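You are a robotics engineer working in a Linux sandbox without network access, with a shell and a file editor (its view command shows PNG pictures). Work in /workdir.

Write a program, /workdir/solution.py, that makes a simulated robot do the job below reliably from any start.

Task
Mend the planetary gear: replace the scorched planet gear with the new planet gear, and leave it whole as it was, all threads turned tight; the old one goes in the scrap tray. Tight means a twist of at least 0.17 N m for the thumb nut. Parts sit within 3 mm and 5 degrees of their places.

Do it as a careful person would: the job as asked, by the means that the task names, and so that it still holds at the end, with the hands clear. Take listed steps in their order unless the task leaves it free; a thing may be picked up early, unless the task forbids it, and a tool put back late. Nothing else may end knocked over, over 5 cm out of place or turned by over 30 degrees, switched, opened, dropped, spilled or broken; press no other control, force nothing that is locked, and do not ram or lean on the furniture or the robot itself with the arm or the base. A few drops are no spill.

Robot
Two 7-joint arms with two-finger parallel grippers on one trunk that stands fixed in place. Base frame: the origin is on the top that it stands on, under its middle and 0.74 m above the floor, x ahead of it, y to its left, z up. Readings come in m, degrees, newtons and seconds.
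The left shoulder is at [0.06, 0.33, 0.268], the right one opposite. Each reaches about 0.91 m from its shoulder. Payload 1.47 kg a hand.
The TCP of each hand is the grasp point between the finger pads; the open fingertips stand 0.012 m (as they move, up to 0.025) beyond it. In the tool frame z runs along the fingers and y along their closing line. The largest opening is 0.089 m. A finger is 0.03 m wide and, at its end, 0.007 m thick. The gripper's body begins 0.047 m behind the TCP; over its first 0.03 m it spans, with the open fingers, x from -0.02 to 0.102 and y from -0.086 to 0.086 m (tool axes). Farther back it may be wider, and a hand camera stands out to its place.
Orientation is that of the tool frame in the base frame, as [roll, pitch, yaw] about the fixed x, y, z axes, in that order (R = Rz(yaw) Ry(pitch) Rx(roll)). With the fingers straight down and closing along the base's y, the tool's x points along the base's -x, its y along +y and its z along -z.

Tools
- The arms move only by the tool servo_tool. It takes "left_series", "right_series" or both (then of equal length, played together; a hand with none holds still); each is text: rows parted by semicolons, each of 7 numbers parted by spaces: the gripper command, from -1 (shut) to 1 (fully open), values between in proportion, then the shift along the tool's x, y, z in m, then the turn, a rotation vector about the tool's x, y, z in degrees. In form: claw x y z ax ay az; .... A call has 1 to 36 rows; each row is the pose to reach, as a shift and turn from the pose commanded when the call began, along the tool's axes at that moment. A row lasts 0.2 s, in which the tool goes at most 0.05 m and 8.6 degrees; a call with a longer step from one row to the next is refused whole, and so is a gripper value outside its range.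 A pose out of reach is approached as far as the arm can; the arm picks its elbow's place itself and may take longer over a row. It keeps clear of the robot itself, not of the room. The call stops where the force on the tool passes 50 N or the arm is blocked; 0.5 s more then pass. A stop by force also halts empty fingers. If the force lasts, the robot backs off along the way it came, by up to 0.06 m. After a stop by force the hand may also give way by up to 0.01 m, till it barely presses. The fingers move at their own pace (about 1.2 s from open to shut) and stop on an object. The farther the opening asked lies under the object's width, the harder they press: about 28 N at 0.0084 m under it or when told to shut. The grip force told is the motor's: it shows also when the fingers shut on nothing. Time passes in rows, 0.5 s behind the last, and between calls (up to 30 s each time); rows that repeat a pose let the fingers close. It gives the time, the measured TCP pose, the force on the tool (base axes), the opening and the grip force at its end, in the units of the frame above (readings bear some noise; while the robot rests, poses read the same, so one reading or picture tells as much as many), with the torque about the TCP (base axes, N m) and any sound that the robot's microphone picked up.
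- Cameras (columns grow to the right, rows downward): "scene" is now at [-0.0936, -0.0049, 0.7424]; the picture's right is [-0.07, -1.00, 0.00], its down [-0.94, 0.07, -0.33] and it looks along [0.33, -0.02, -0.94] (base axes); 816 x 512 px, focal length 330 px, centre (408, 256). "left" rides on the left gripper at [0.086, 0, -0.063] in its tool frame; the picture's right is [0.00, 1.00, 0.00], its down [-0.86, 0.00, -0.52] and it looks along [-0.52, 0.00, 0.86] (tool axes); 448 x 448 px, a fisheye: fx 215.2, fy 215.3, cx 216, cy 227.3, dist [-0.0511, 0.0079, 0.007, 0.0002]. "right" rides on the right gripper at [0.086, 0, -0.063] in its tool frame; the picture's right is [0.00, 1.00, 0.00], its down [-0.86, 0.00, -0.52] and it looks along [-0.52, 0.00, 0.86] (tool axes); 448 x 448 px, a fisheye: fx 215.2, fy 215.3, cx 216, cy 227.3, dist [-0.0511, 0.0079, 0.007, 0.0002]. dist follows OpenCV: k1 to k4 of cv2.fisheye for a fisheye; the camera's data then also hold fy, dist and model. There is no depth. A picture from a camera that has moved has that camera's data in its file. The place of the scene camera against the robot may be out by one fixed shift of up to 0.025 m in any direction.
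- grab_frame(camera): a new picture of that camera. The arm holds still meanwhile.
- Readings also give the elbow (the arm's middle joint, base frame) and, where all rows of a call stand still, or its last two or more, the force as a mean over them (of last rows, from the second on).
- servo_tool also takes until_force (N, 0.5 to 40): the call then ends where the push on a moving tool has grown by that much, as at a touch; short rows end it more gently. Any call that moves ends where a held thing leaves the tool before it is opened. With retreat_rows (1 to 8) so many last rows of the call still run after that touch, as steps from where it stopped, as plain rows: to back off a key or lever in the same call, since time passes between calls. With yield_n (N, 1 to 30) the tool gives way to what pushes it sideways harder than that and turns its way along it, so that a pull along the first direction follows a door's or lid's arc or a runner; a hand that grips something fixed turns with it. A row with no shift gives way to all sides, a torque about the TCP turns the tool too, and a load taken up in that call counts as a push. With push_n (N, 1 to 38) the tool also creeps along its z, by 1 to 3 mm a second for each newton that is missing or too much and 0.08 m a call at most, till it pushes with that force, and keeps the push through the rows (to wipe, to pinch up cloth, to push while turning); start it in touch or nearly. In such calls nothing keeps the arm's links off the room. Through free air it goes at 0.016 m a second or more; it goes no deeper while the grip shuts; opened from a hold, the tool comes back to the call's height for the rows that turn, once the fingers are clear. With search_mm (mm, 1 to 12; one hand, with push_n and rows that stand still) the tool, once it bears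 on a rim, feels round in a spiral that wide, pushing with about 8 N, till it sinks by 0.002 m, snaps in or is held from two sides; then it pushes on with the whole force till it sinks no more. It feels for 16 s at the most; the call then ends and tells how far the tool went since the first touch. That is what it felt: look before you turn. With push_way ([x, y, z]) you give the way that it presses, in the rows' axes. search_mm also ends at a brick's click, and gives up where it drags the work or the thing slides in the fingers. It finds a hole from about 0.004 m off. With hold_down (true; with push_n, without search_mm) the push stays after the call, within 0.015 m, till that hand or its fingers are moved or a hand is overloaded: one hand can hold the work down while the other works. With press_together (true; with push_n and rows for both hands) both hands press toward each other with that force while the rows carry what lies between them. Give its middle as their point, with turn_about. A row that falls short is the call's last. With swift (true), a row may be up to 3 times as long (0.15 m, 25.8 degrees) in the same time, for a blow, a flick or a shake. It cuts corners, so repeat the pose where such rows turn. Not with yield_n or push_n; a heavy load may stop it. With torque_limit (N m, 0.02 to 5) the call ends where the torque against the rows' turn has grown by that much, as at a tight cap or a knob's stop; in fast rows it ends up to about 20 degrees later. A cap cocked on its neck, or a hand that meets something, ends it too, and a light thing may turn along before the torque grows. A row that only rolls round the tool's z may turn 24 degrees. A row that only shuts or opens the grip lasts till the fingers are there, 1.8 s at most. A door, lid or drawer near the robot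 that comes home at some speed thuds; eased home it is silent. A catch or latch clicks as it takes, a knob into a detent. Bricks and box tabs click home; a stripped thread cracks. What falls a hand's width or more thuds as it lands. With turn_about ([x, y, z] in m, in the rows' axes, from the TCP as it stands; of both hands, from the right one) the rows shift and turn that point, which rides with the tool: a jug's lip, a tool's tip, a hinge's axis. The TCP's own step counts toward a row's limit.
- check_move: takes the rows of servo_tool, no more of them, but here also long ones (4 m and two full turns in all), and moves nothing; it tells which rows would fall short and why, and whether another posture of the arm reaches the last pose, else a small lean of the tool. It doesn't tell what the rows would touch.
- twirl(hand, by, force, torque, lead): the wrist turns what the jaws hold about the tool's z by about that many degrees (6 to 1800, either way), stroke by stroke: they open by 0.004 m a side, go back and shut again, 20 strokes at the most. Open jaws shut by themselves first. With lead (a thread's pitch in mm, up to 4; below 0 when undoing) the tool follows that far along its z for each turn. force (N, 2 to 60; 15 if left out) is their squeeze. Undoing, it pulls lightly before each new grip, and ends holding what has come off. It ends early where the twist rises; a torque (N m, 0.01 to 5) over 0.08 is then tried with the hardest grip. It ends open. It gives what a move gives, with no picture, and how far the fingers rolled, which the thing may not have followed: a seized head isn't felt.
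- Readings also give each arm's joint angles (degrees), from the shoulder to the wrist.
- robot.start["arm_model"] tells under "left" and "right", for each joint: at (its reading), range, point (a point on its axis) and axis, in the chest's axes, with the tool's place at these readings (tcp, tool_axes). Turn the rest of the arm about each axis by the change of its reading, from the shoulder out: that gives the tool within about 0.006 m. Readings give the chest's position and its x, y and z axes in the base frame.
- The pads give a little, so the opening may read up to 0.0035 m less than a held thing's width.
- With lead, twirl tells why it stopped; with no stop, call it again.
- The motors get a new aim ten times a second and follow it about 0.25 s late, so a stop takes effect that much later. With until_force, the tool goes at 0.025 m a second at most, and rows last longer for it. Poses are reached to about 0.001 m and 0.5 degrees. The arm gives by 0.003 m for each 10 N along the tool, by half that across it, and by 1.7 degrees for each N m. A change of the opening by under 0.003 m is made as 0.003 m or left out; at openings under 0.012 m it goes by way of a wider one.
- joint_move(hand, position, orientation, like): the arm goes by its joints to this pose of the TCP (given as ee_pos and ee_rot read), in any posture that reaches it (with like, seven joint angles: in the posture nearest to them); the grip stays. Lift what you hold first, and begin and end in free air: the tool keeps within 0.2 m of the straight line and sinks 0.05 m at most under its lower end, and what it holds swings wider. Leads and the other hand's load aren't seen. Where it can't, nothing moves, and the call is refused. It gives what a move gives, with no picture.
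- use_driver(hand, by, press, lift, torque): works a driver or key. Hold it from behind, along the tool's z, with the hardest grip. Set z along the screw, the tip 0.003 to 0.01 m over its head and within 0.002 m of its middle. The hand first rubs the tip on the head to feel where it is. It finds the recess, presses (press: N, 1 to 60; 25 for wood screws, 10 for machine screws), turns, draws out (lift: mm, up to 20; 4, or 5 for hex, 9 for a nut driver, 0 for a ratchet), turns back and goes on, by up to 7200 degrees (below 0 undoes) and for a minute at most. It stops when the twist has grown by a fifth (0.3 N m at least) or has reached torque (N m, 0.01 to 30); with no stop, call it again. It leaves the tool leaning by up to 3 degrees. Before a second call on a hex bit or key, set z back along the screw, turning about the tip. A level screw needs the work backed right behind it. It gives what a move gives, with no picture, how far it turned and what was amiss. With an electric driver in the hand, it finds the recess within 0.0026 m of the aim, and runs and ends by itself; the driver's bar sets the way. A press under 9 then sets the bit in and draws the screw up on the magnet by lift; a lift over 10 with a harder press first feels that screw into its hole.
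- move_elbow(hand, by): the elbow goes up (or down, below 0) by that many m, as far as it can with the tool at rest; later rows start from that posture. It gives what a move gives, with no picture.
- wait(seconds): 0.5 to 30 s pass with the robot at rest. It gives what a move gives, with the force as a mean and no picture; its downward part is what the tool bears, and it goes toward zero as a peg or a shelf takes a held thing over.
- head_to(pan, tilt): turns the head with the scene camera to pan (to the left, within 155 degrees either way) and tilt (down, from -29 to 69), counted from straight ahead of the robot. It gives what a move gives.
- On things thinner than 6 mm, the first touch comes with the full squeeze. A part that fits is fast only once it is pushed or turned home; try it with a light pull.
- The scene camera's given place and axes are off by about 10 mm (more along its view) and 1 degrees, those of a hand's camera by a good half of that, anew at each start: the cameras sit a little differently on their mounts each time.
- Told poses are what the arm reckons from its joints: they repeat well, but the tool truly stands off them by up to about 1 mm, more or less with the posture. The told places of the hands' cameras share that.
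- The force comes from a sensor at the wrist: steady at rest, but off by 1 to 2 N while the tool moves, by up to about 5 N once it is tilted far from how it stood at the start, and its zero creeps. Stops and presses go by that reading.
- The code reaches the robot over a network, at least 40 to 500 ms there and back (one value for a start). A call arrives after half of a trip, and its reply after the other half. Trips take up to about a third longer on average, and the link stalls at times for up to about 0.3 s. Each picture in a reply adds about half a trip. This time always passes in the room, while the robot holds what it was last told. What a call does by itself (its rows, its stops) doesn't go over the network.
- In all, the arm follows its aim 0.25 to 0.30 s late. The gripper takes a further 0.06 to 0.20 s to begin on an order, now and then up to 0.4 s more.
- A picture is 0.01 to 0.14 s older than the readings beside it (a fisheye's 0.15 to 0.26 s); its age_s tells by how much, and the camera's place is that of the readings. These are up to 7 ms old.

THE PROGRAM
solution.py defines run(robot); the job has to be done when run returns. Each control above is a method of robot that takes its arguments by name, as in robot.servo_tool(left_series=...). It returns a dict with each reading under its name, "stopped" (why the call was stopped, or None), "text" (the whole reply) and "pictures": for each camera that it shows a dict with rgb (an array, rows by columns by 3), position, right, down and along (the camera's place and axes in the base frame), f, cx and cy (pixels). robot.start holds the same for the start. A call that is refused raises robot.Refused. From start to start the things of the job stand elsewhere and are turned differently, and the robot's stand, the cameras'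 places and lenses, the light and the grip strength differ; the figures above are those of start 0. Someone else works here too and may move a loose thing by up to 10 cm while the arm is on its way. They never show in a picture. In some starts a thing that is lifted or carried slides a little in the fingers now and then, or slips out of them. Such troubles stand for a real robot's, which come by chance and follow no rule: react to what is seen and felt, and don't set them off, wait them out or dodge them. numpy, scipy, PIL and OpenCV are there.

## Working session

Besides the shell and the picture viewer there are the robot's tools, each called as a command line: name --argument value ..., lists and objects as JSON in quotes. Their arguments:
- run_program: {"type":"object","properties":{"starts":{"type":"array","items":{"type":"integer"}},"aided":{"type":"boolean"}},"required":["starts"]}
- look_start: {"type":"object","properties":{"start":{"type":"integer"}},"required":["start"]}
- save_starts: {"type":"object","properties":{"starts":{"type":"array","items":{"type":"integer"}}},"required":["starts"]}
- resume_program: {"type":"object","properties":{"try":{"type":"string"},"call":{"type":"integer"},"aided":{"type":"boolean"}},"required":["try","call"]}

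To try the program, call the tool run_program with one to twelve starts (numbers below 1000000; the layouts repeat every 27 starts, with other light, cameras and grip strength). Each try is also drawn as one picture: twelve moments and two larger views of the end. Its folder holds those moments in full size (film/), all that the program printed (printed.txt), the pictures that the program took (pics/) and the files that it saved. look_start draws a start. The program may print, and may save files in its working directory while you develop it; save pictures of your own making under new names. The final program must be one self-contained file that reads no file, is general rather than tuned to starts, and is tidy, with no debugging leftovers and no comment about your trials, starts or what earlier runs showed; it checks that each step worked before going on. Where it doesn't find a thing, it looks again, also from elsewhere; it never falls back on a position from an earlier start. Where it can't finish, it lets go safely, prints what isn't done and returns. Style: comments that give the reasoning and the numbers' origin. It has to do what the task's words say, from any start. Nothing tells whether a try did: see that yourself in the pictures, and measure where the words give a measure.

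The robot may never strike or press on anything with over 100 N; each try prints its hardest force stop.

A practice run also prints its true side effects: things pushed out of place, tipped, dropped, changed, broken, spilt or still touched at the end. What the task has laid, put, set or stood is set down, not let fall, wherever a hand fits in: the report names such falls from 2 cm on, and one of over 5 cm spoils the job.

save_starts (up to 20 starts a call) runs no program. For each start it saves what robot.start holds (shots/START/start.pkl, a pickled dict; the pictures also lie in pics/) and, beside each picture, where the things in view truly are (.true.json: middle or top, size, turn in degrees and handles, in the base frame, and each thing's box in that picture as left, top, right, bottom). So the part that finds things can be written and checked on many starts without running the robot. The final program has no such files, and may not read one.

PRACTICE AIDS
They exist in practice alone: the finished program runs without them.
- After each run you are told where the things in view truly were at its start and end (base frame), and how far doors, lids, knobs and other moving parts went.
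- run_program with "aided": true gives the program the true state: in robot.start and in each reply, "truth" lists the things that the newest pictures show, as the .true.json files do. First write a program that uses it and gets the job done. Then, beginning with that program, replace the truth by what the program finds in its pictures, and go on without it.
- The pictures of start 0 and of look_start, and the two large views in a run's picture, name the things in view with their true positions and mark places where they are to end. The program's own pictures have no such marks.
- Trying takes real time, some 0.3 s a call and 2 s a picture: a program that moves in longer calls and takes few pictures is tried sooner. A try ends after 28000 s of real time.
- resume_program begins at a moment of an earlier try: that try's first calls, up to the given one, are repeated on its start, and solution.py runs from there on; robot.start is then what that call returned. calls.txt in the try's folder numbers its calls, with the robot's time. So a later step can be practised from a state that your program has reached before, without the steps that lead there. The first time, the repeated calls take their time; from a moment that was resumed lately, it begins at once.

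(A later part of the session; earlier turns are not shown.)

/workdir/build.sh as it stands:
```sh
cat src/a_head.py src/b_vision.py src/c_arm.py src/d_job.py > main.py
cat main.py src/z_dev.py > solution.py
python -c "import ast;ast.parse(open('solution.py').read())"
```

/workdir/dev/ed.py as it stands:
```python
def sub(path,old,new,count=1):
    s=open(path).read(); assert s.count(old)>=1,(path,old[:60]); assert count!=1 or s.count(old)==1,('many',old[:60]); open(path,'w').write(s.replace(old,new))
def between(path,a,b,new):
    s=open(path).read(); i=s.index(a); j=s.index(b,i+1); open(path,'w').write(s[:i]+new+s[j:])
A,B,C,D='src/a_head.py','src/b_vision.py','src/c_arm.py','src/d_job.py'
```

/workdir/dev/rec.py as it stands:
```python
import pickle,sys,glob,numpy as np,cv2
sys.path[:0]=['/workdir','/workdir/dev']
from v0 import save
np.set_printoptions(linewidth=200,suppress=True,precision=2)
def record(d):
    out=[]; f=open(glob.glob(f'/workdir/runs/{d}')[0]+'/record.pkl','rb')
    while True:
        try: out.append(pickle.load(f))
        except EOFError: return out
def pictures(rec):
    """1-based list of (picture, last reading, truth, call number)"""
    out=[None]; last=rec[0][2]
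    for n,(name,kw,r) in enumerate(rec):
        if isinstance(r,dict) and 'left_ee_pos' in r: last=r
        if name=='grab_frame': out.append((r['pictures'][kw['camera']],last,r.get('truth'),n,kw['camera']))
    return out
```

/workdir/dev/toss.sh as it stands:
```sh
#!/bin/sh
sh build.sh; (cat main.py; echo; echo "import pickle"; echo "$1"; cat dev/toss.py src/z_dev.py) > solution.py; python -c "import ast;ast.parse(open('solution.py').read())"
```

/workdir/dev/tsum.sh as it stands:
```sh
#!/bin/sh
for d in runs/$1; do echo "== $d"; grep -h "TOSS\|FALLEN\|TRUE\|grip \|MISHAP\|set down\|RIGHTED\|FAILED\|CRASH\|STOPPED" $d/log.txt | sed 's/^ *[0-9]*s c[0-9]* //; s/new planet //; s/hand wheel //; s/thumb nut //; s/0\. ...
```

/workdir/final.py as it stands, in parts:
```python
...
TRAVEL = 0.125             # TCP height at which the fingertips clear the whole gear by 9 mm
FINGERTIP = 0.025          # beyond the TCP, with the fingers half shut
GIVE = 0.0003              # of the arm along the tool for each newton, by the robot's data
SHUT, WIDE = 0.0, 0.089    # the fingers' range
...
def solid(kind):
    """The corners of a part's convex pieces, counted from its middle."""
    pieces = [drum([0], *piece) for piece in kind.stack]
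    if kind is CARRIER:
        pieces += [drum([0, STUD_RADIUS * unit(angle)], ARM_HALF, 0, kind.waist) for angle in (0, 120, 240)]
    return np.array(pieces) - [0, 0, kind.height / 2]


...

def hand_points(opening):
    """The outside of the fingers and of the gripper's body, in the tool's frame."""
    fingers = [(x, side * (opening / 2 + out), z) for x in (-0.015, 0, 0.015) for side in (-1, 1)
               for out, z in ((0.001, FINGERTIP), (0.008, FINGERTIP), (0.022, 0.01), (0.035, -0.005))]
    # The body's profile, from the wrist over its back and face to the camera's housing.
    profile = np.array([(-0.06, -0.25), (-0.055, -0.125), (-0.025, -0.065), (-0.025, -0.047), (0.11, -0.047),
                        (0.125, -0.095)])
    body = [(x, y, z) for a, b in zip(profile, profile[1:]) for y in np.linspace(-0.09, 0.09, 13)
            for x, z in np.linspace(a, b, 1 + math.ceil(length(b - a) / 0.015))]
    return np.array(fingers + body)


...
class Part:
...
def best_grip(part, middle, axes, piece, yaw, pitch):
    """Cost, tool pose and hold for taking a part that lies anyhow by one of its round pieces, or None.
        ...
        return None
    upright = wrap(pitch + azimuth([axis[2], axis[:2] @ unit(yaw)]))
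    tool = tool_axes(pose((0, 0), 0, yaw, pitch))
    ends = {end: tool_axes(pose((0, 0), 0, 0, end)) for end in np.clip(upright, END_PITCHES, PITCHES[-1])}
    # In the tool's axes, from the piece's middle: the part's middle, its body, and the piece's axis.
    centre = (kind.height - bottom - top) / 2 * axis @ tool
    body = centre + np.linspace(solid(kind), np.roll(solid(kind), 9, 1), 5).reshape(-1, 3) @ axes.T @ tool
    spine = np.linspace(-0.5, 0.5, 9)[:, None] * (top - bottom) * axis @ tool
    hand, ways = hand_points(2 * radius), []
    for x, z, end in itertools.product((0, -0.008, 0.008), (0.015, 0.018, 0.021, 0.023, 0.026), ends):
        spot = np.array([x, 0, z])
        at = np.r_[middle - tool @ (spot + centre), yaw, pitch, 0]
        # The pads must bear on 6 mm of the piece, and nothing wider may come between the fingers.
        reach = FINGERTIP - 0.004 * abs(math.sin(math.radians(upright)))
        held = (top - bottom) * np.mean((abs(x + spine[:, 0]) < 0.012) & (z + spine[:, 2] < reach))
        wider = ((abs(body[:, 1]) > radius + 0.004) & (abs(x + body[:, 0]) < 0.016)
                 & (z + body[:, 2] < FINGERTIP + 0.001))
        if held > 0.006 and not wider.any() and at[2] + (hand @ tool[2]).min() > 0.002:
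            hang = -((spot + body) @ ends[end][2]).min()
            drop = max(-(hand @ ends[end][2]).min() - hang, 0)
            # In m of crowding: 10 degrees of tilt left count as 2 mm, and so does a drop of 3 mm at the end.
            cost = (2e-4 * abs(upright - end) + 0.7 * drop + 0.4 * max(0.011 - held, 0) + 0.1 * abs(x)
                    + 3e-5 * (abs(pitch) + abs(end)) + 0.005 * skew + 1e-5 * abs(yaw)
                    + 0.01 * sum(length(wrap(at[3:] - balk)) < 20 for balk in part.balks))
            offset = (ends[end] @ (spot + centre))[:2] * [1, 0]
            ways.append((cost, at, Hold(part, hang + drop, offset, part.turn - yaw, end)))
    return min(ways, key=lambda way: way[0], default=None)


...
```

```bash
cd /workdir && grep -n "FINGERTIP" src/*.py && cat > /tmp/e4.py <<'EOF'
import sys; sys.path.insert(0,'dev')
from ed import *
sub(A,'''FINGERTIP = 0.025          # beyond the TCP, with the fingers half shut
''','')
sub(C,'''def hand_points(opening):
    """The outside of the fingers and of the gripper's body, in the tool's frame."""
''','''def fingertip(opening):
    """How far the tips stand beyond the TCP: they swing on an arc, from 0.025 nearly shut to 0.012 wide open."""
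    return 0.025 - 0.013 * ((opening - 0.008) / (WIDE - 0.008)) ** 2


def hand_points(opening):
    """The outside of the fingers and of the gripper's body, in the tool's frame."""
    tip = fingertip(opening)
''')
sub(C,'''((0.001, FINGERTIP), (0.008, FINGERTIP), (0.022''','''((0.001, tip), (0.008, tip), (0.022''')
sub(D,'''    hand, ways = hand_points(2 * radius), []
    for x, z, end in itertools.product((0, -0.008, 0.008), (0.015, 0.018, 0.021, 0.023, 0.026), ends):''','''    hand, tip, ways = hand_points(2 * radius), fingertip(2 * radius), []
    for x, z, end in itertools.product((0, -0.008, 0.008), tip + np.array([-0.01, -0.007, -0.004, -0.002, 0.001]), ends):''')
sub(D,'''        reach = FINGERTIP - 0.004''','''        reach = tip - 0.004''')
sub(D,'''        wider = ((abs(body[:, 1]) > radius + 0.004) & (abs(x + body[:, 0]) < 0.016)
                 & (z + body[:, 2] < FINGERTIP + 0.001))
''','''        wider = (abs(body[:, 1]) > radius + 0.004) & (abs(x + body[:, 0]) < 0.016) & (z + body[:, 2] < tip + 0.001)
''')
sub(D,'''            cost = (2e-4 * abs(upright - end) + 0.7 * drop + 0.4 * max(0.011 - held, 0) + 0.1 * abs(x)
''','''            cost = (2e-4 * abs(upright - end) + 0.7 * drop + 0.4 * max(0.011 - held, 0) + 0.1 * (abs(x) + z - tip)
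''')
EOF
python /tmp/e4.py && sh build.sh && python dev/final.py && awk 'length>120{print FILENAME": "FNR": "length}' final.py
cat > /tmp/g.py <<'EOF'
import sys; sys.path.insert(0,'/workdir')
import numpy as np, main as M
from scipy.spatial.transform import Rotation as R
for kind,tilts in ((M.NEW,(0,20,70,90,110,150,180)),(M.WHEEL,(0,60,90,180)),(M.NUT,(0,64,90,180))):
  for tilt in tilts:
    ax=R.from_euler('y',tilt,degrees=True).as_matrix(); z=-(M.solid(kind)@ax.T)[...,2].min()
    ws=[(w[0],p,w[1],w[2]) for p in kind.stack if p[0]>0.01 for yaw in (0,180) for pitch in M.PITCHES if (w:=M.best_grip(M.Part(kind),np.array([0,0,z]),ax,p,yaw,pitch))]
    ws.sort(key=lambda w:w[0])
    print(kind.name,tilt,' | '.join('c%.1f r%.0f z%.0f yaw%d p%d>%d hang%.0f'%(w[0]*1e3,w[1][0]*1e3,w[2][2]*1e3,w[2][3],w[2][4],w[3].pitch,w[3].hang*1e3) for w in ws[:3]))
EOF
python /tmp/g.py
```

```text
src/a_head.py:70:FINGERTIP = 0.025          # beyond the TCP, with the fingers half shut
src/c_arm.py:275:               for out, z in ((0.001, FINGERTIP), (0.008, FINGERTIP), (0.022, 0.01), (0.035, -0.005))]
src/d_job.py:57:        reach = FINGERTIP - 0.004 * abs(math.sin(math.radians(upright)))
src/d_job.py:60:                 & (z + body[:, 2] < FINGERTIP + 0.001))
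never called run
1717 lines
final.py: 938: 121
new planet 0 c0.3 r24 z24 yaw0 p0>0 hang24 | c0.3 r12 z38 yaw0 p0>0 hang38 | c1.8 r12 z40 yaw0 p-12>-12 hang40
new planet 20 c0.9 r24 z31 yaw0 p-12>8 hang24 | c1.2 r24 z30 yaw0 p-25>-5 hang24 | c1.7 r12 z43 yaw0 p-12>8 hang39
new planet 70 c4.5 r24 z33 yaw180 p60>-10 hang24 | c4.6 r24 z39 yaw0 p0>60 hang24 | c4.9 r24 z37 yaw0 p-12>58 hang24
new planet 90 c5.4 r24 z34 yaw0 p-25>60 hang24 | c6.2 r24 z34 yaw0 p-12>60 hang26 | c6.8 r24 z27 yaw180 p60>-30 hang27
new planet 110 c7.6 r24 z38 yaw0 p-25>60 hang24 | c8.4 r24 z30 yaw180 p60>-25 hang26 | c8.8 r24 z36 yaw0 p-12>60 hang25
new planet 150 c14.6 r24 z32 yaw0 p-25>60 hang30 | c16.4 r24 z28 yaw180 p60>-25 hang35 | c16.8 r24 z33 yaw0 p-12>60 hang30
new planet 180 c20.5 r24 z29 yaw0 p-25>60 hang30 | c20.7 r24 z27 yaw0 p60>-42 hang39 | c22.3 r24 z29 yaw180 p-25>60 hang30
hand wheel 0 c-1.0 r20 z34 yaw0 p0>0 hang34 | c-0.3 r20 z34 yaw0 p-12>-12 hang34 | c-0.3 r20 z34 yaw0 p12>12 hang34
hand wheel 60 c0.8 r20 z32 yaw0 p-25>35 hang32 | c0.8 r20 z33 yaw0 p-12>48 hang30 | c0.8 r20 z33 yaw0 p0>60 hang28
hand wheel 90 c2.6 r20 z31 yaw0 p-25>60 hang28 | c3.9 r20 z28 yaw180 p60>-30 hang35 | c4.8 r20 z32 yaw0 p-12>60 hang30
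hand wheel 180 c26.5 r20 z28 yaw0 p-12>60 hang25 | c28.3 r20 z28 yaw180 p-12>60 hang25 | c30.8 r20 z27 yaw0 p0>-42 hang39
thumb nut 0 c-1.0 r11 z31 yaw0 p0>0 hang31 | c-0.3 r11 z30 yaw0 p-12>-12 hang30 | c-0.3 r11 z30 yaw0 p12>12 hang30
thumb nut 64 c1.3 r11 z30 yaw0 p-12>52 hang27 | c2.0 r11 z30 yaw0 p0>60 hang25 | c2.7 r11 z32 yaw0 p-25>39 hang32
thumb nut 90 c6.1 r11 z29 yaw180 p60>-30 hang30 | c7.1 r11 z32 yaw0 p-12>60 hang27 | c7.1 r11 z29 yaw0 p0>60 hang26
thumb nut 180 c31.8 r11 z30 yaw0 p-12>60 hang25 | c32.0 r11 z30 yaw0 p12>-25 hang29 | c32.8 r11 z29 yaw0 p0>-25 hang31
```

```bash
cd /workdir && cat > /tmp/e5.py <<'EOF'
import sys; sys.path.insert(0,'dev')
from ed import *
sub(D,'''    for x, z, end in itertools.product((0, -0.008, 0.008), tip + np.array([-0.01, -0.007, -0.004, -0.002, 0.001]), ends):''',
'''    for x, z, end in itertools.product((0, -0.008, 0.008), tip - np.array([0.01, 0.007, 0.004, 0.002, -0.001]), ends):''')
EOF
python /tmp/e5.py && sh dev/toss.sh "SEED=1; STRIP=0; TOSSES=['new']*4; HEIGHT=0.10; TILT=(60,85)" && python dev/final.py && awk 'length>120{print FILENAME": "FNR": "length}' final.py; cp -r src old/src_v5
```

```text
never called run
1717 lines
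```

run_program --starts '[62,35,5,13,21,47]' --aided true

```text
start 62: the program ran to its end; ended at 547 s after 388 calls; force stops 0; side effects: none; picture: runs/032_start62/film.png
truly, at the start (base frame, m): ring gear middle [0.155, 0.035, 0.022], turned 0.0 degrees; planet gear middle [0.2, 0.035, 0.026], turned 10.0 degrees; planet gear middle [0.132, 0.074, 0.026], turned 130.0 degrees; planet gear middle [0.182, -0.222, 0.012], turned 122.0 degrees; sun gear middle [0.155, 0.035, 0.045], turned 0.0 degrees; planet carrier middle [0.166, 0.035, 0.049], turned -90.0 degrees; thumb nut middle [0.2, 0.035, 0.056], turned -90.0 degrees; thumb nut middle [0.133, 0.074, 0.056], turned -90.0 degrees; thumb nut middle [0.132, -0.004, 0.056], turned -90.0 degrees; hand wheel middle [0.155, 0.035, 0.078], turned 0.0 degrees; scorched planet gear middle [0.133, -0.004, 0.026], turned -110.0 degrees; scrap top [0.015, -0.151, 0.004], turned 177.0 degrees; leaflet middle [0.368, 0.099, 0.133], turned -88.0 degrees
truly, at the end (base frame, m): ring gear middle [0.155, 0.035, 0.022], turned 0.0 degrees; planet gear middle [0.2, 0.035, 0.026], turned 10.0 degrees; planet gear middle [0.132, 0.074, 0.026], turned 130.0 degrees; planet gear middle [0.187, -0.104, 0.012], turned -46.0 degrees; sun gear middle [0.155, 0.035, 0.045], turned 0.0 degrees; planet carrier middle [0.166, 0.035, 0.049], turned -90.0 degrees; thumb nut middle [0.2, 0.035, 0.056], turned -90.0 degrees; thumb nut middle [0.133, 0.074, 0.056], turned -90.0 degrees; thumb nut middle [0.132, -0.004, 0.056], turned -90.0 degrees; hand wheel middle [0.155, 0.035, 0.078], turned 0.0 degrees; scorched planet gear middle [0.133, -0.004, 0.026], turned -110.0 degrees; scrap top [0.015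, -0.151, 0.004], turned 176.0 degrees; leaflet middle [0.419, -0.935, 0.133], turned -90.0 degrees; vacuum gauge middle [0.21, -0.81, 0.018], turned -90.0 degrees; wheel middle [0.094, 0.86, 0.025], turned 0.0 degrees; spacer middle [0.105, 0.79, 0.027], turned -90.0 degrees

start 35: the program ran to its end; ended at 458 s after 415 calls; force stops 0; side effects: none; picture: runs/032_start35/film.png
truly, at the start (base frame, m): ring gear middle [0.155, 0.035, 0.022], turned 0.0 degrees; planet gear middle [0.2, 0.035, 0.026], turned 10.0 degrees; planet gear middle [0.132, 0.074, 0.026], turned 130.0 degrees; planet gear middle [0.182, -0.222, 0.012], turned 122.0 degrees; sun gear middle [0.155, 0.035, 0.045], turned 0.0 degrees; planet carrier middle [0.166, 0.035, 0.049], turned -90.0 degrees; thumb nut middle [0.2, 0.035, 0.056], turned -90.0 degrees; thumb nut middle [0.133, 0.074, 0.056], turned -90.0 degrees; thumb nut middle [0.132, -0.004, 0.056], turned -90.0 degrees; hand wheel middle [0.155, 0.035, 0.078], turned 0.0 degrees; scorched planet gear middle [0.133, -0.004, 0.026], turned -110.0 degrees; scrap top [0.015, -0.151, 0.004], turned 177.0 degrees; leaflet middle [0.368, 0.099, 0.133], turned -88.0 degrees
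truly, at the end (base frame, m): ring gear middle [0.155, 0.035, 0.022], turned 0.0 degrees; planet gear middle [0.2, 0.035, 0.026], turned 10.0 degrees; planet gear middle [0.132, 0.074, 0.026], turned 130.0 degrees; planet gear middle [0.187, -0.101, 0.012], turned 111.0 degrees; sun gear middle [0.155, 0.035, 0.045], turned 0.0 degrees; planet carrier middle [0.166, 0.035, 0.049], turned -90.0 degrees; thumb nut middle [0.2, 0.035, 0.056], turned -90.0 degrees; thumb nut middle [0.133, 0.074, 0.056], turned -90.0 degrees; thumb nut middle [0.132, -0.004, 0.056], turned -90.0 degrees; hand wheel middle [0.155, 0.035, 0.078], turned 0.0 degrees; scorched planet gear middle [0.133, -0.004, 0.026], turned -110.0 degrees; scrap top [0.015, -0.151, 0.004], turned 177.0 degrees; leaflet middle [0.419, -0.935, 0.133], turned -90.0 degrees; vacuum gauge middle [0.21, -0.81, 0.018], turned -90.0 degrees; wheel middle [0.094, 0.86, 0.025], turned 0.0 degrees; spacer middle [0.105, 0.79, 0.027], turned -90.0 degrees

start 5: the program ran to its end; ended at 581 s after 357 calls; force stops 0; side effects: none; picture: runs/032_start5/film.png
truly, at the start (base frame, m): ring gear middle [0.145, -0.085, 0.022], turned -180.0 degrees; planet gear middle [0.1, -0.085, 0.026], turned -170.0 degrees; planet gear middle [0.168, -0.124, 0.026], turned -50.0 degrees; planet gear middle [0.18, 0.079, 0.012], turned 97.0 degrees; sun gear middle [0.145, -0.085, 0.045], turned -180.0 degrees; planet carrier middle [0.134, -0.085, 0.049], turned 90.0 degrees; thumb nut middle [0.1, -0.085, 0.056], turned 90.0 degrees; thumb nut middle [0.167, -0.124, 0.056], turned 90.0 degrees; thumb nut middle [0.168, -0.046, 0.056], turned 90.0 degrees; hand wheel middle [0.145, -0.085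, 0.078], turned -180.0 degrees; scorched planet gear middle [0.167, -0.046, 0.026], turned 70.0 degrees; scrap top [0.22, 0.19, 0.004], turned 90.0 degrees; scrap tray middle [0.22, 0.19, 0.012], turned 90.0 degrees
truly, at the end (base frame, m): ring gear middle [0.145, -0.085, 0.022], turned -180.0 degrees; planet gear middle [0.1, -0.085, 0.026], turned -170.0 degrees; planet gear middle [0.168, -0.124, 0.026], turned -50.0 degrees; planet gear middle [0.202, 0.059, 0.012], turned 158.0 degrees; sun gear middle [0.145, -0.085, 0.045], turned -180.0 degrees; planet carrier middle [0.134, -0.085, 0.049], turned 90.0 degrees; thumb nut middle [0.1, -0.085, 0.056], turned 90.0 degrees; thumb nut middle [0.167, -0.124, 0.056], turned 90.0 degrees; thumb nut middle [0.168, -0.046, 0.056], turned 90.0 degrees; hand wheel middle [0.145, -0.085, 0.078], turned -180.0 degrees; scorched planet gear middle [0.167, -0.046, 0.026], turned 70.0 degrees; scrap top [0.22, 0.19, 0.004], turned 90.0 degrees; wheel middle [0.206, -0.91, 0.025], turned 180.0 degrees; spacer middle [0.195, -0.84, 0.027], turned 90.0 degrees; spacer middle [0.195, -0.8, 0.027], turned 90.0 degrees; spacer middle [0.195, -0.76, 0.027], turned 90.0 degrees

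start 13: the program ran to its end; ended at 454 s after 294 calls; force stops 0; side effects: none; picture: runs/032_start13/film.png
truly, at the start (base frame, m): ring gear middle [0.155, 0.035, 0.022], turned 0.0 degrees; planet gear middle [0.2, 0.035, 0.026], turned 10.0 degrees; planet gear middle [0.133, 0.074, 0.026], turned 130.0 degrees; planet gear middle [0.089, 0.176, 0.012], turned -176.0 degrees; sun gear middle [0.155, 0.035, 0.045], turned 0.0 degrees; planet carrier middle [0.166, 0.035, 0.049], turned -90.0 degrees; thumb nut middle [0.2, 0.035, 0.056], turned -90.0 degrees; thumb nut middle [0.133, 0.074, 0.056], turned -90.0 degrees; thumb nut middle [0.132, -0.004, 0.056], turned -90.0 degrees; hand wheel middle [0.155, 0.035, 0.078], turned 0.0 degrees; scorched planet gear middle [0.132, -0.004, 0.026], turned -110.0 degrees; scrap top [0.116, -0.14, 0.004], turned 150.0 degrees; leaflet middle [0.463, 0.063, 0.133], turned -90.0 degrees; scrap tray middle [0.116, -0.14, 0.012], turned 150.0 degrees
truly, at the end (base frame, m): ring gear middle [0.155, 0.035, 0.022], turned 0.0 degrees; planet gear middle [0.2, 0.035, 0.026], turned 10.0 degrees; planet gear middle [0.133, 0.074, 0.026], turned 130.0 degrees; planet gear middle [0.26, -0.104, 0.012], turned 75.0 degrees; sun gear middle [0.155, 0.035, 0.045], turned 0.0 degrees; planet carrier middle [0.166, 0.035, 0.049], turned -90.0 degrees; thumb nut middle [0.2, 0.035, 0.056], turned -90.0 degrees; thumb nut middle [0.133, 0.074, 0.056], turned -90.0 degrees; thumb nut middle [0.132, -0.004, 0.056], turned -90.0 degrees; hand wheel middle [0.155, 0.035, 0.078], turned 0.0 degrees; scorched planet gear middle [0.132, -0.004, 0.026], turned -110.0 degrees; scrap top [0.116, -0.14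, 0.004], turned 150.0 degrees; leaflet middle [0.418, -0.935, 0.133], turned -90.0 degrees; vacuum gauge middle [0.21, -0.81, 0.018], turned -90.0 degrees; motor driver middle [0.255, 0.855, 0.011], turned -90.0 degrees; wheel middle [0.095, 0.86, 0.025], turned 0.0 degrees

start 21: the program ran to its end; ended at 592 s after 442 calls; force stops 0; side effects: none; picture: runs/032_start21/film.png
truly, at the start (base frame, m): ring gear middle [0.155, 0.035, 0.022], turned 0.0 degrees; planet gear middle [0.2, 0.035, 0.026], turned 10.0 degrees; planet gear middle [0.133, 0.074, 0.026], turned 130.0 degrees; planet gear middle [0.044, -0.095, 0.012], turned 85.0 degrees; sun gear middle [0.155, 0.035, 0.045], turned 0.0 degrees; planet carrier middle [0.166, 0.035, 0.049], turned -90.0 degrees; thumb nut middle [0.2, 0.035, 0.056], turned -90.0 degrees; thumb nut middle [0.133, 0.074, 0.056], turned -90.0 degrees; thumb nut middle [0.132, -0.004, 0.056], turned -90.0 degrees; hand wheel middle [0.155, 0.035, 0.078], turned 0.0 degrees; scorched planet gear middle [0.132, -0.004, 0.026], turned -110.0 degrees; scrap top [0.109, -0.209, 0.004], turned -167.0 degrees; leaflet middle [0.439, -0.03, 0.133], turned -84.0 degrees; scrap tray middle [0.109, -0.209, 0.012], turned -167.0 degrees
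truly, at the end (base frame, m): ring gear middle [0.155, 0.035, 0.022], turned 0.0 degrees; planet gear middle [0.2, 0.035, 0.026], turned 10.0 degrees; planet gear middle [0.133, 0.074, 0.026], turned 130.0 degrees; planet gear middle [0.197, -0.11, 0.012], turned 134.0 degrees; sun gear middle [0.155, 0.035, 0.045], turned 0.0 degrees; planet carrier middle [0.166, 0.035, 0.049], turned -90.0 degrees; thumb nut middle [0.2, 0.035, 0.056], turned -90.0 degrees; thumb nut middle [0.133, 0.074, 0.056], turned -90.0 degrees; thumb nut middle [0.132, -0.004, 0.056], turned -90.0 degrees; hand wheel middle [0.155, 0.035, 0.078], turned 0.0 degrees; scorched planet gear middle [0.132, -0.004, 0.026], turned -110.0 degrees; scrap top [0.109, -0.209, 0.004], turned -167.0 degrees; leaflet middle [0.418, -0.935, 0.133], turned -90.0 degrees; vacuum gauge middle [0.21, -0.81, 0.018], turned -90.0 degrees; gauge stand middle [0.21, -0.81, 0.005], turned -90.0 degrees; leaflet middle [0.449, 0.995, 0.133], turned -90.0 degrees

start 47: the program ran to its end; ended at 410 s after 291 calls; force stops 0; side effects: none; picture: runs/032_start47/film.png
truly, at the start (base frame, m): ring gear middle [0.155, 0.035, 0.022], turned 0.0 degrees; planet gear middle [0.2, 0.035, 0.026], turned 10.0 degrees; planet gear middle [0.133, 0.074, 0.026], turned 130.0 degrees; planet gear middle [0.141, -0.095, 0.012], turned 67.0 degrees; sun gear middle [0.155, 0.035, 0.045], turned 0.0 degrees; planet carrier middle [0.166, 0.035, 0.049], turned -90.0 degrees; thumb nut middle [0.2, 0.035, 0.056], turned -90.0 degrees; thumb nut middle [0.133, 0.074, 0.056], turned -90.0 degrees; thumb nut middle [0.132, -0.004, 0.056], turned -90.0 degrees; hand wheel middle [0.155, 0.035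, 0.078], turned 0.0 degrees; scorched planet gear middle [0.132, -0.004, 0.026], turned -110.0 degrees; scrap top [0.012, -0.157, 0.004], turned -68.0 degrees; leaflet middle [0.489, 0.1, 0.133], turned -96.0 degrees
truly, at the end (base frame, m): ring gear middle [0.155, 0.035, 0.022], turned 0.0 degrees; planet gear middle [0.2, 0.035, 0.026], turned 10.0 degrees; planet gear middle [0.133, 0.074, 0.026], turned 130.0 degrees; planet gear middle [0.228, -0.109, 0.012], turned 99.0 degrees; sun gear middle [0.155, 0.035, 0.045], turned 0.0 degrees; planet carrier middle [0.166, 0.035, 0.049], turned -90.0 degrees; thumb nut middle [0.2, 0.035, 0.056], turned -90.0 degrees; thumb nut middle [0.133, 0.074, 0.056], turned -90.0 degrees; thumb nut middle [0.132, -0.004, 0.056], turned -90.0 degrees; hand wheel middle [0.155, 0.035, 0.078], turned 0.0 degrees; scorched planet gear middle [0.132, -0.004, 0.026], turned -110.0 degrees; scrap top [0.012, -0.157, 0.004], turned -68.0 degrees; leaflet middle [0.418, -0.935, 0.133], turned -90.0 degrees; vacuum gauge middle [0.21, -0.81, 0.018], turned -90.0 degrees; gauge stand middle [0.21, -0.81, 0.005], turned -90.0 degrees; leaflet middle [0.449, 0.995, 0.133], turned -90.0 degrees
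```

```bash
cd /workdir; sh dev/tsum.sh '032_*' | cut -c1-230 | head -120
```

```text
== runs/032_start13

p15 TOSS | TRUE (([0.233 0.161 0.012], 0))
  p18 FALLEN [0.233 0.161 0.011] [0 0 1.0] | grip [0.233 0.161 0.037 78.8 0 0] 0.038 [0 0] 0 0.024 | set down -0.000 True | RIGHTED 43.400 (([0.230 -0.104 0.012], 0))
p23 TOSS | TRUE (([0.334 -0.002 0.012], 0))
  p26 FALLEN [0.334 -0.001 0.011] [0 0 1.0] | grip [0.334 -0.001 0.037 0 0 0] 0.038 [0 0] 0 0.024 | MISHAP Trouble('the hand met something on its way down') | TRUE (([0.334 -0.002 0.012], 0))
  p29 FALLEN [0.334 -0.001 0.010] [0 0 1.0] | grip [0.334 -0.001 0.036 -22.5 0 0] 0.038 [0 0] 0 0.024 | MISHAP Trouble('the hand met something on its way down') | TRUE (([0.334 -0.002 0.012], 0))
  p32 FALLEN [0.334 -0.001 0.011] [0 0 1.0] | grip [0.334 -0.001 0.037 22.5 0 0] 0.038 [0 0] 0 0.024 | set down -0.001 True | RIGHTED 109.400 (([0.231 -0.105 0.012], 0))
p37 TOSS | TRUE (([0.296 -0.013 0.012], 0))
  p40 FALLEN [0.295 -0.012 0.010] [0 0 1.0] | grip [0.295 -0.012 0.036 0 0 0] 0.038 [0 0] 0 0.024 | set down -0.001 True | RIGHTED 45.600 (([0.232 -0.104 0.012], 0))
p45 TOSS | TRUE (([0.304 0.137 0.012], 0))
  p48 FALLEN [0.303 0.137 0.011] [0 0 1.0] | grip [0.303 0.137 0.037 0 0 0] 0.038 [0 0] 0 0.024 | set down -0.000 True | RIGHTED 47.400 (([0.260 -0.104 0.012], 0))
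== runs/032_start21
 | STOPPED servo_tool stopped in row 5 (left hand): the held thing left the tool; the commanded pose is now the measured one
p15 TOSS | TRUE (([0.035 -0.093 0.012], 0))
  p39 FALLEN [0.034 -0.093 0.011] [0 0 1.0] | grip [0.034 -0.093 0.037 -33.8 0 0] 0.038 [0 0] 0 0.024 | set down -0.001 True | RIGHTED 181.700 (([0.187 -0.102 0.012], 0))
p44 TOSS | TRUE (([0.260 -0.117 0.012], 0))
  p47 FALLEN [0.258 -0.117 0.010] [0 0 1.0] | grip [0.258 -0.117 0.036 0 0 0] 0.038 [0 0] 0 0.024 | set down -0.001 True | RIGHTED 38.100 (([0.193 -0.106 0.012], 0))
p52 TOSS | TRUE (([0.284 0.052 0.012], 0))
  p55 FALLEN [0.282 0.051 0.012] [0.003 -0.087 1.0] | grip [0.282 0.051 0.024 0 0 0] 0.026 [0.000 -0] 0.218 0.047 | set down -0.002 True | RIGHTED 43.300 (([0.192 -0.105 0.012], 0)) | STOPPED servo_tool stopped in row 6 (left hand
p60 TOSS | TRUE (([0.195 -0.099 0.012], 0))
  p81 FALLEN [0.194 -0.099 0.012] [0.087 0.003 1.0] | grip [0.195 -0.099 0.040 0 0 0] 0.040 [0.002 -0] 4.993 0.024 | set down 0.002 True | RIGHTED 157.900 (([0.197 -0.110 0.012], 0))
== runs/032_start35
 | MISHAP OutOfReach('the arm does not get there') | MISHAP OutOfReach('the arm does not get there') | TRUE (([0.182 -0.222 0.012], 0))
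  p26 FALLEN [0.180 -0.222 0.010] [0 0 1.0] | grip [0.180 -0.222 0.036 11.2 0 0] 0.038 [0 0] 0 0.024 | set down -0.001 True
p31 TOSS | TRUE (([0.205 -0.120 0.012], 0))
  p34 FALLEN [0.204 -0.119 0.012] [0.087 0.003 1.0] | grip [0.204 -0.119 0.024 0 0 0] 0.024 [0.001 0] 4.993 0.047 | set down 0.002 True | RIGHTED 41.500 (([0.192 -0.106 0.012], 0))
p39 TOSS | TRUE (([0.227 -0.126 0.012], 0))
  p42 FALLEN [0.226 -0.125 0.011] [0 0 1.0] | grip [0.226 -0.125 0.037 0 0 0] 0.038 [0 0] 0 0.024 | set down -0.000 True | RIGHTED 40.200 (([0.187 -0.100 0.012], 0))
p47 TOSS | TRUE (([0.198 -0.110 0.012], 0))
  p50 FALLEN [0.197 -0.108 0.011] [0 0 1.0] | grip [0.197 -0.108 0.037 0 0 0] 0.038 [0 0] 0 0.024 | set down -0.001 True | RIGHTED 39.600 (([0.187 -0.101 0.012], 0))
p55 TOSS | TRUE (([0.205 -0.143 0.012], 0))
  p58 FALLEN [0.204 -0.142 0.011] [0 0 1.0] | grip [0.204 -0.142 0.037 0 0 0] 0.038 [0 0] 0 0.024 | set down -0.000 True | RIGHTED 39.800 (([0.187 -0.101 0.012], 0))
== runs/032_start47

p15 TOSS | TRUE (([0.209 -0.112 0.012], 0))
  p18 FALLEN [0.208 -0.112 0.011] [0 0 1.0] | grip [0.208 -0.112 0.037 0 0 0] 0.038 [0 0] 0 0.024 | set down -0.000 True | RIGHTED 39.800 (([0.184 -0.105 0.012], 0))
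p23 TOSS | TRUE (([0.332 -0.032 0.012], 0))
  p26 FALLEN [0.332 -0.031 0.010] [0 0 1.0] | grip [0.332 -0.031 0.036 0 0 0] 0.038 [0 0] 0 0.024 | set down -0.001 True | RIGHTED 42.600 (([0.192 -0.105 0.012], 0))
p31 TOSS | TRUE (([0.247 0.152 0.012], 0))
  p37 FALLEN [0.247 0.152 0.012] [0.087 -0.003 1.0] | grip [0.246 0.152 0.024 45.0 0 0] 0.025 [0.001 -0] 3.381 0.047 | set down -0.000 True | RIGHTED 62.400 (([0.199 -0.109 0.012], 0))
p42 TOSS | TRUE (([0.310 0.105 0.012], 0))
  p45 FALLEN [0.310 0.106 0.013] [0.083 0.090 1.0] | grip [0.309 0.105 0.025 0 0 0] 0.026 [0.001 0] 4.788 0.047 | MISHAP Astray('the fingers are empty') | TRUE (([0.309 0.106 0.012], 0))
  p48 FALLEN [0.309 0.105 0.012] [0.087 0.003 1.0] | grip [0.308 0.105 0.024 22.5 0 0] 0.024 [0.001 -0] 4.698 0.047 | set down 0.001 True | RIGHTED 74.800 (([0.228 -0.109 0.012], 0))
== runs/032_start5

p17 TOSS | TRUE (([0.272 0.026 0.012], 0))
  p20 FALLEN [0.271 0.026 0.010] [0 0 1.0] | grip [0.271 0.026 0.036 0 0 0] 0.038 [0 0] 0 0.024 | set down -0.001 True | RIGHTED 47.500 (([0.205 0.056 0.012], 0))
p25 TOSS | TRUE (([0.286 -0.048 0.012], 0))
  p28 FALLEN [0.285 -0.048 0.011] [0 0 1.0] | grip [0.285 -0.048 0.037 0 0 0] 0.038 [0 0] 0 0.024 | set down -0.001 True | RIGHTED 47.700 (([0.205 0.055 0.012], 0))
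p33 TOSS | TRUE (([0.324 0.014 0.012], 0))
  p39 FALLEN [0.323 0.015 0.012] [0.087 0.003 1.0] | grip [0.322 0.015 0.024 168.8 0 0] 0.024 [-0.001 -0] -4.855 0.047 | set down 0.001 True | RIGHTED 71.900 (([0.201 0.060 0.012], 0))
p44 TOSS | TRUE (([0.083 0.107 0.012], 180))
  p50 FALLEN [0.081 0.107 0.012] [-0.147 -0.038 -1.0] | grip [0.077 0.108 0.028 168.8 -25.0 0] 0.029 [0.016 0] 60 0.047 | set down 0.001 True | MISHAP Astray('the new planet is not seen to stand where it was put') | TRUE (([0.200 
  p54 FALLEN [0.198 0.064 0.024] [0.9 -0.336 -0.010] | grip [0.206 0.063 0.034 -11.2 -25.0 0] 0.024 [0.009 -0] 60 0.047 | set down 0.005 True | MISHAP Astray('the new planet is not seen to stand where it was put') | TRUE (([0.285 
  p58 FALLEN [0.284 0.052 0.012] [0.087 0.003 1.0] | grip [0.283 0.052 0.024 0 0 0] 0.024 [0.001 0] 4.993 0.047 | set down 0.001 True | RIGHTED 182.200 (([0.202 0.059 0.012], 0))
== runs/032_start62

p15 TOSS | TRUE (([0.186 -0.151 0.012], 0))
  p18 FALLEN [0.185 -0.151 0.011] [0 0 1.0] | grip [0.185 -0.151 0.037 0 0 0] 0.038 [0 0] 0 0.024 | set down -0.001 True | RIGHTED 39.800 (([0.188 -0.101 0.012], 0))
p23 TOSS | TRUE (([0.198 -0.077 0.012], 180))
  p26 FALLEN [0.196 -0.074 0.013] [-0.257 0.070 -1.0] | grip [0.206 -0.083 0.034 -225.0 38.0 0] 0.038 [-0.018 0] -42.000 0.047 | set down -0.001 True | MISHAP Astray('the new planet is not seen to stand where it was put') | TRUE (
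  p30 FALLEN [0.180 -0.113 0.012] [-0.087 -0.003 -1.0] | grip [0.167 -0.119 0.027 22.5 60.0 0] 0.038 [-0.017 0] -42.000 0.047 | set down -0.006 True | MISHAP Astray('the new planet is not seen to stand where it was put') | TRUE ((
  p34 FALLEN [0.193 -0.086 0.014] [-0.277 0.199 -0.9] | grip [0.197 -0.091 0.030 -56.2 -25.0 0] 0.029 [0.015 -0] 60 0.047 | set down 0.001 True | MISHAP Astray('the new planet is not seen to stand where it was put') | TRUE (([0.21
  p38 FALLEN [0.212 -0.163 0.023] [1.0 0 0] | grip [0.219 -0.163 0.033 0 -25.0 0] 0.024 [0.009 0] 60 0.047 | set down 0.001 True | MISHAP Astray('the new planet is not seen to stand where it was put') | TRUE (([0.193 -0.137 0.012]
  p42 FALLEN [0.193 -0.135 0.012] [-0.003 0.087 1.0] | grip [0.193 -0.135 0.024 0 0 0] 0.026 [-0.000 0] -0.218 0.047 | set down -0.001 True | RIGHTED 237.400 (([0.187 -0.101 0.012], 0))
p47 TOSS | TRUE (([0.225 0.182 0.012], 0))
  p50 FALLEN [0.224 0.184 0.012] [0 0 1.0] | grip [0.224 0.184 0.038 0 0 0] 0.038 [0 0] 0 0.024 | set down -0.000 True | RIGHTED 44.300 (([0.192 -0.105 0.012], 0))
p55 TOSS | TRUE (([0.139 -0.152 0.012], 0))
  p58 FALLEN [0.139 -0.151 0.012] [0.087 0.003 1.0] | grip [0.139 -0.151 0.024 0 0 0] 0.024 [0.001 0] 4.993 0.047 | set down 0.002 True | RIGHTED 39.400 (([0.187 -0.104 0.012], 0))
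```

```bash
cd /workdir && head -12 runs/032_start35/log.txt; cat dev/calls.py; python dev/calls.py 032_start35 50 110 | cut -c1-250
```

```text
  56s c66 p12 MISHAP new planet OutOfReach('the arm does not get there')
 109s c163 p23 MISHAP new planet OutOfReach('the arm does not get there')
 144s c188 p26 lying new planet [0.1808 -0.2227 0.0100] [0.0000 0.0000 1.0] 1.5111 0.6966
 144s c188 p26 TRUE (([0.1820 -0.2220 0.0120], 0))
 144s c188 p26 FALLEN new planet [0.1808 -0.2227 0.0100] [0.0000 0.0000 1.0]
 151s c198 p26 grip [0.1808 -0.2227 0.0365 11.2 0.0000 0.0000] 0.0385 [0.0000 0.0000] 0.0000 0.0240
 165s c206 p27 over spot new planet [0.1868 -0.1007] 0.0000 0.0363
 169s c208 p27 set down new planet -0.0013 True
 172s c212 p28 parked ([0.1863 -0.1004], 9.4980) [0.1856 -0.1005] -10.6500
 187s c225 p31 picked new planet expected [0.0001 0.0000] seen [-0.0001 0.0001]
 192s c228 p31 TOSS new planet [0.1908 -0.1207 0.1000 3.2 64.0 0.0000]
 213s c245 p34 lying new planet [0.2048 -0.1197 0.0120] [0.0870 0.0038 1.0] 1.5485 0.7234
import sys; sys.path.insert(0,'/workdir/dev')
from rec import *
rec=record(sys.argv[1]); h=None
for n in range(int(sys.argv[2]),min(int(sys.argv[3])+1,len(rec))):
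    name,kw,r=rec[n]
    h='left' if 'left_series' in kw else 'right' if 'right_series' in kw else kw.get('hand',kw.get('camera',h))
    o={k:v for k,v in kw.items() if 'series' not in k and k not in('hand','camera','seconds','like','orientation')}
    if not isinstance(r,dict): print(n,name,o,r); continue
    if name=='check_move': print(n,'check',h,len(kw[h+'_series'].split(';')),r['text'][r['text'].find('('):][:130] if '(' in r['text'] else 'ok'); continue
    if name in('grab_frame',) or h not in('left','right'): continue
    print(n,name[:5],h[0],' '.join('%.4f'%v for v in r[h+'_ee_pos']),'rot %.0f %.0f %.0f'%tuple(r[h+'_ee_rot']),'F %.1f %.1f %.1f'%tuple(r[h+'_ft_force']),'gap',r[h+'_finger_gap'],r[h+'_finger_force'],o or '',str(r['stopped'] or '')[8:70])
52 servo l 0.1616 0.0392 0.1250 rot 180 -0 0 F -0.3 0.2 0.3 gap 0.0888 0.0  
53 check left 11 (row 8: the arm would meet the other arm; short by 0.014 m and 0.0 degrees; no clear posture reaches the last pose from here; it d
54 check left 11 (row 8: the arm would meet the other arm; short by 0.017 m and 1.0 degrees; no clear posture reaches the last pose from here; it d
55 check left 11 (row 8: the arm would meet the other arm; short by 0.007 m and 1.0 degrees; no clear posture reaches the last pose from here; it d
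56 check left 11 (row 8: the arm would meet the other arm; short by 0.014 m and 2.0 degrees; no clear posture reaches the last pose from here; it d
57 check left 11 (row 8: the arm would meet the other arm; short by 0.018 m and 3.0 degrees; no clear posture reaches the last pose from here; it d
58 check left 12 (row 9: the arm would meet the other arm; short by 0.011 m and 3.0 degrees; no clear posture reaches the last pose from here; it d
59 check left 12 (row 9: the arm would meet the other arm; short by 0.02 m and 5.0 degrees; no clear posture reaches the last pose from here; it do
60 check left 15 (row 12: the arm would meet the other arm; short by 0.019 m and 6.0 degrees; no clear posture reaches the last pose from here; it 
61 check left 18 (row 14: the arm would meet the other arm; short by 0.021 m and 8.0 degrees; no clear posture reaches the last pose from here; it 
62 check left 20 (row 15: the arm would meet the other arm; short by 0.007 m and 3.0 degrees; no clear posture reaches the last pose from here; it 
63 check left 23 (row 19: the arm would meet the other arm; short by 0.014 m and 8.0 degrees; no clear posture reaches the last pose from here; it 
64 check left 26 (row 23: the arm would meet the other arm; short by 0.014 m and 9.0 degrees; no clear posture reaches the last pose from here; it 
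65 check left 29 (row 25: the arm would meet the other arm; short by 0.005 m and 3.0 degrees; no clear posture reaches the last pose from here; it 
66 check left 32 (row 29: the arm would meet the other arm; short by 0.011 m and 9.0 degrees; no clear posture reaches the last pose from here; it 
67 servo l 0.1618 0.0392 0.1248 rot 180 0 0 F -0.5 0.2 0.1 gap 0.0888 0.1  
68 servo l 0.1618 0.0392 0.1248 rot 180 0 0 F -0.2 0.0 0.2 gap 0.0888 0.1  
69 servo l 0.1618 0.0392 0.1248 rot 180 0 0 F -0.3 -0.1 0.3 gap 0.0888 0.0  
70 servo l 0.1621 0.0398 0.3700 rot 180 -0 0 F -0.3 0.0 0.1 gap 0.0888 0.0  
71 joint l 0.2097 0.8900 0.3798 rot 180 0 -75 F -0.4 -0.1 0.0 gap 0.0888 0.1 {'position': [0.21011504615946203, 0.8902369792476597, 0.38]} 
72 joint r 0.2051 0.0358 0.3602 rot 180 0 -0 F 0.0 -0.1 -0.1 gap 0.0888 0.0 {'position': [0.2047681886479737, 0.03532184202430036, 0.36]} 
73 servo r 0.1546 0.0349 0.2204 rot 180 0 -0 F 0.6 0.2 -0.4 gap 0.0888 0.1  
74 wait r 0.1547 0.0352 0.2202 rot 180 0 -0 F 0.1 -0.1 -0.1 gap 0.0888 0.0  
76 check right 3 ok
77 servo r 0.1516 0.0368 0.1353 rot 180 0 -0 F -0.1 -0.1 0.2 gap 0.0888 0.1  
78 wait r 0.1516 0.0376 0.1349 rot 180 0 -0 F -0.1 -0.2 -0.1 gap 0.0888 0.0  
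80 check right 9 ok
81 servo r 0.1520 -0.0027 0.1347 rot -180 0 -65 F -0.1 0.0 -0.2 gap 0.0888 0.2  
82 wait r 0.1519 -0.0025 0.1347 rot -180 0 -65 F -0.1 0.0 -0.2 gap 0.0888 0.0  
84 check right 2 ok
85 servo r 0.1924 0.0370 0.1344 rot 180 0 -65 F -0.3 0.0 0.0 gap 0.0888 0.0  
86 wait r 0.1921 0.0375 0.1345 rot -180 0 -65 F 0.1 0.2 -0.2 gap 0.0888 0.2  
88 check right 2 ok
89 servo r 0.1512 0.0775 0.1348 rot -180 -0 -65 F -0.1 -0.4 -0.3 gap 0.0888 0.1  
90 wait r 0.1513 0.0775 0.1353 rot -180 0 -65 F 0.2 -0.2 -0.3 gap 0.0888 0.0  
92 check right 9 ok
93 servo r 0.1515 0.0775 0.1350 rot -180 0 0 F 0.1 -0.2 -0.2 gap 0.0888 0.2  
94 wait r 0.1515 0.0775 0.1350 rot -180 0 0 F 0.0 -0.3 -0.1 gap 0.0888 0.0  
96 check right 9 ok
97 servo r 0.1515 0.0775 0.1346 rot 180 0 65 F -0.2 -0.1 -0.4 gap 0.0888 0.1  
98 wait r 0.1516 0.0775 0.1347 rot -180 0 65 F -0.2 -0.1 -0.5 gap 0.0888 0.0  
100 check right 2 ok
101 servo r 0.1914 0.0369 0.1346 rot -180 -0 65 F 0.0 -0.4 -0.1 gap 0.0888 0.0  
102 wait r 0.1911 0.0374 0.1347 rot -180 0 65 F -0.1 -0.1 -0.3 gap 0.0888 0.1  
104 check right 2 ok
105 servo r 0.1521 -0.0031 0.1353 rot 180 -0 65 F 0.2 -0.1 -0.5 gap 0.0888 0.0  
106 wait r 0.1525 -0.0029 0.1352 rot 180 0 65 F 0.3 0.1 -0.5 gap 0.0888 0.0  
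108 check right 9 ok
109 servo r 0.1521 -0.0028 0.1347 rot -180 0 -0 F 0.2 0.0 -0.2 gap 0.0888 0.1  
110 wait r 0.1521 -0.0028 0.1347 rot -180 0 -0 F 0.1 0.1 -0.2 gap 0.0888 0.0  
```

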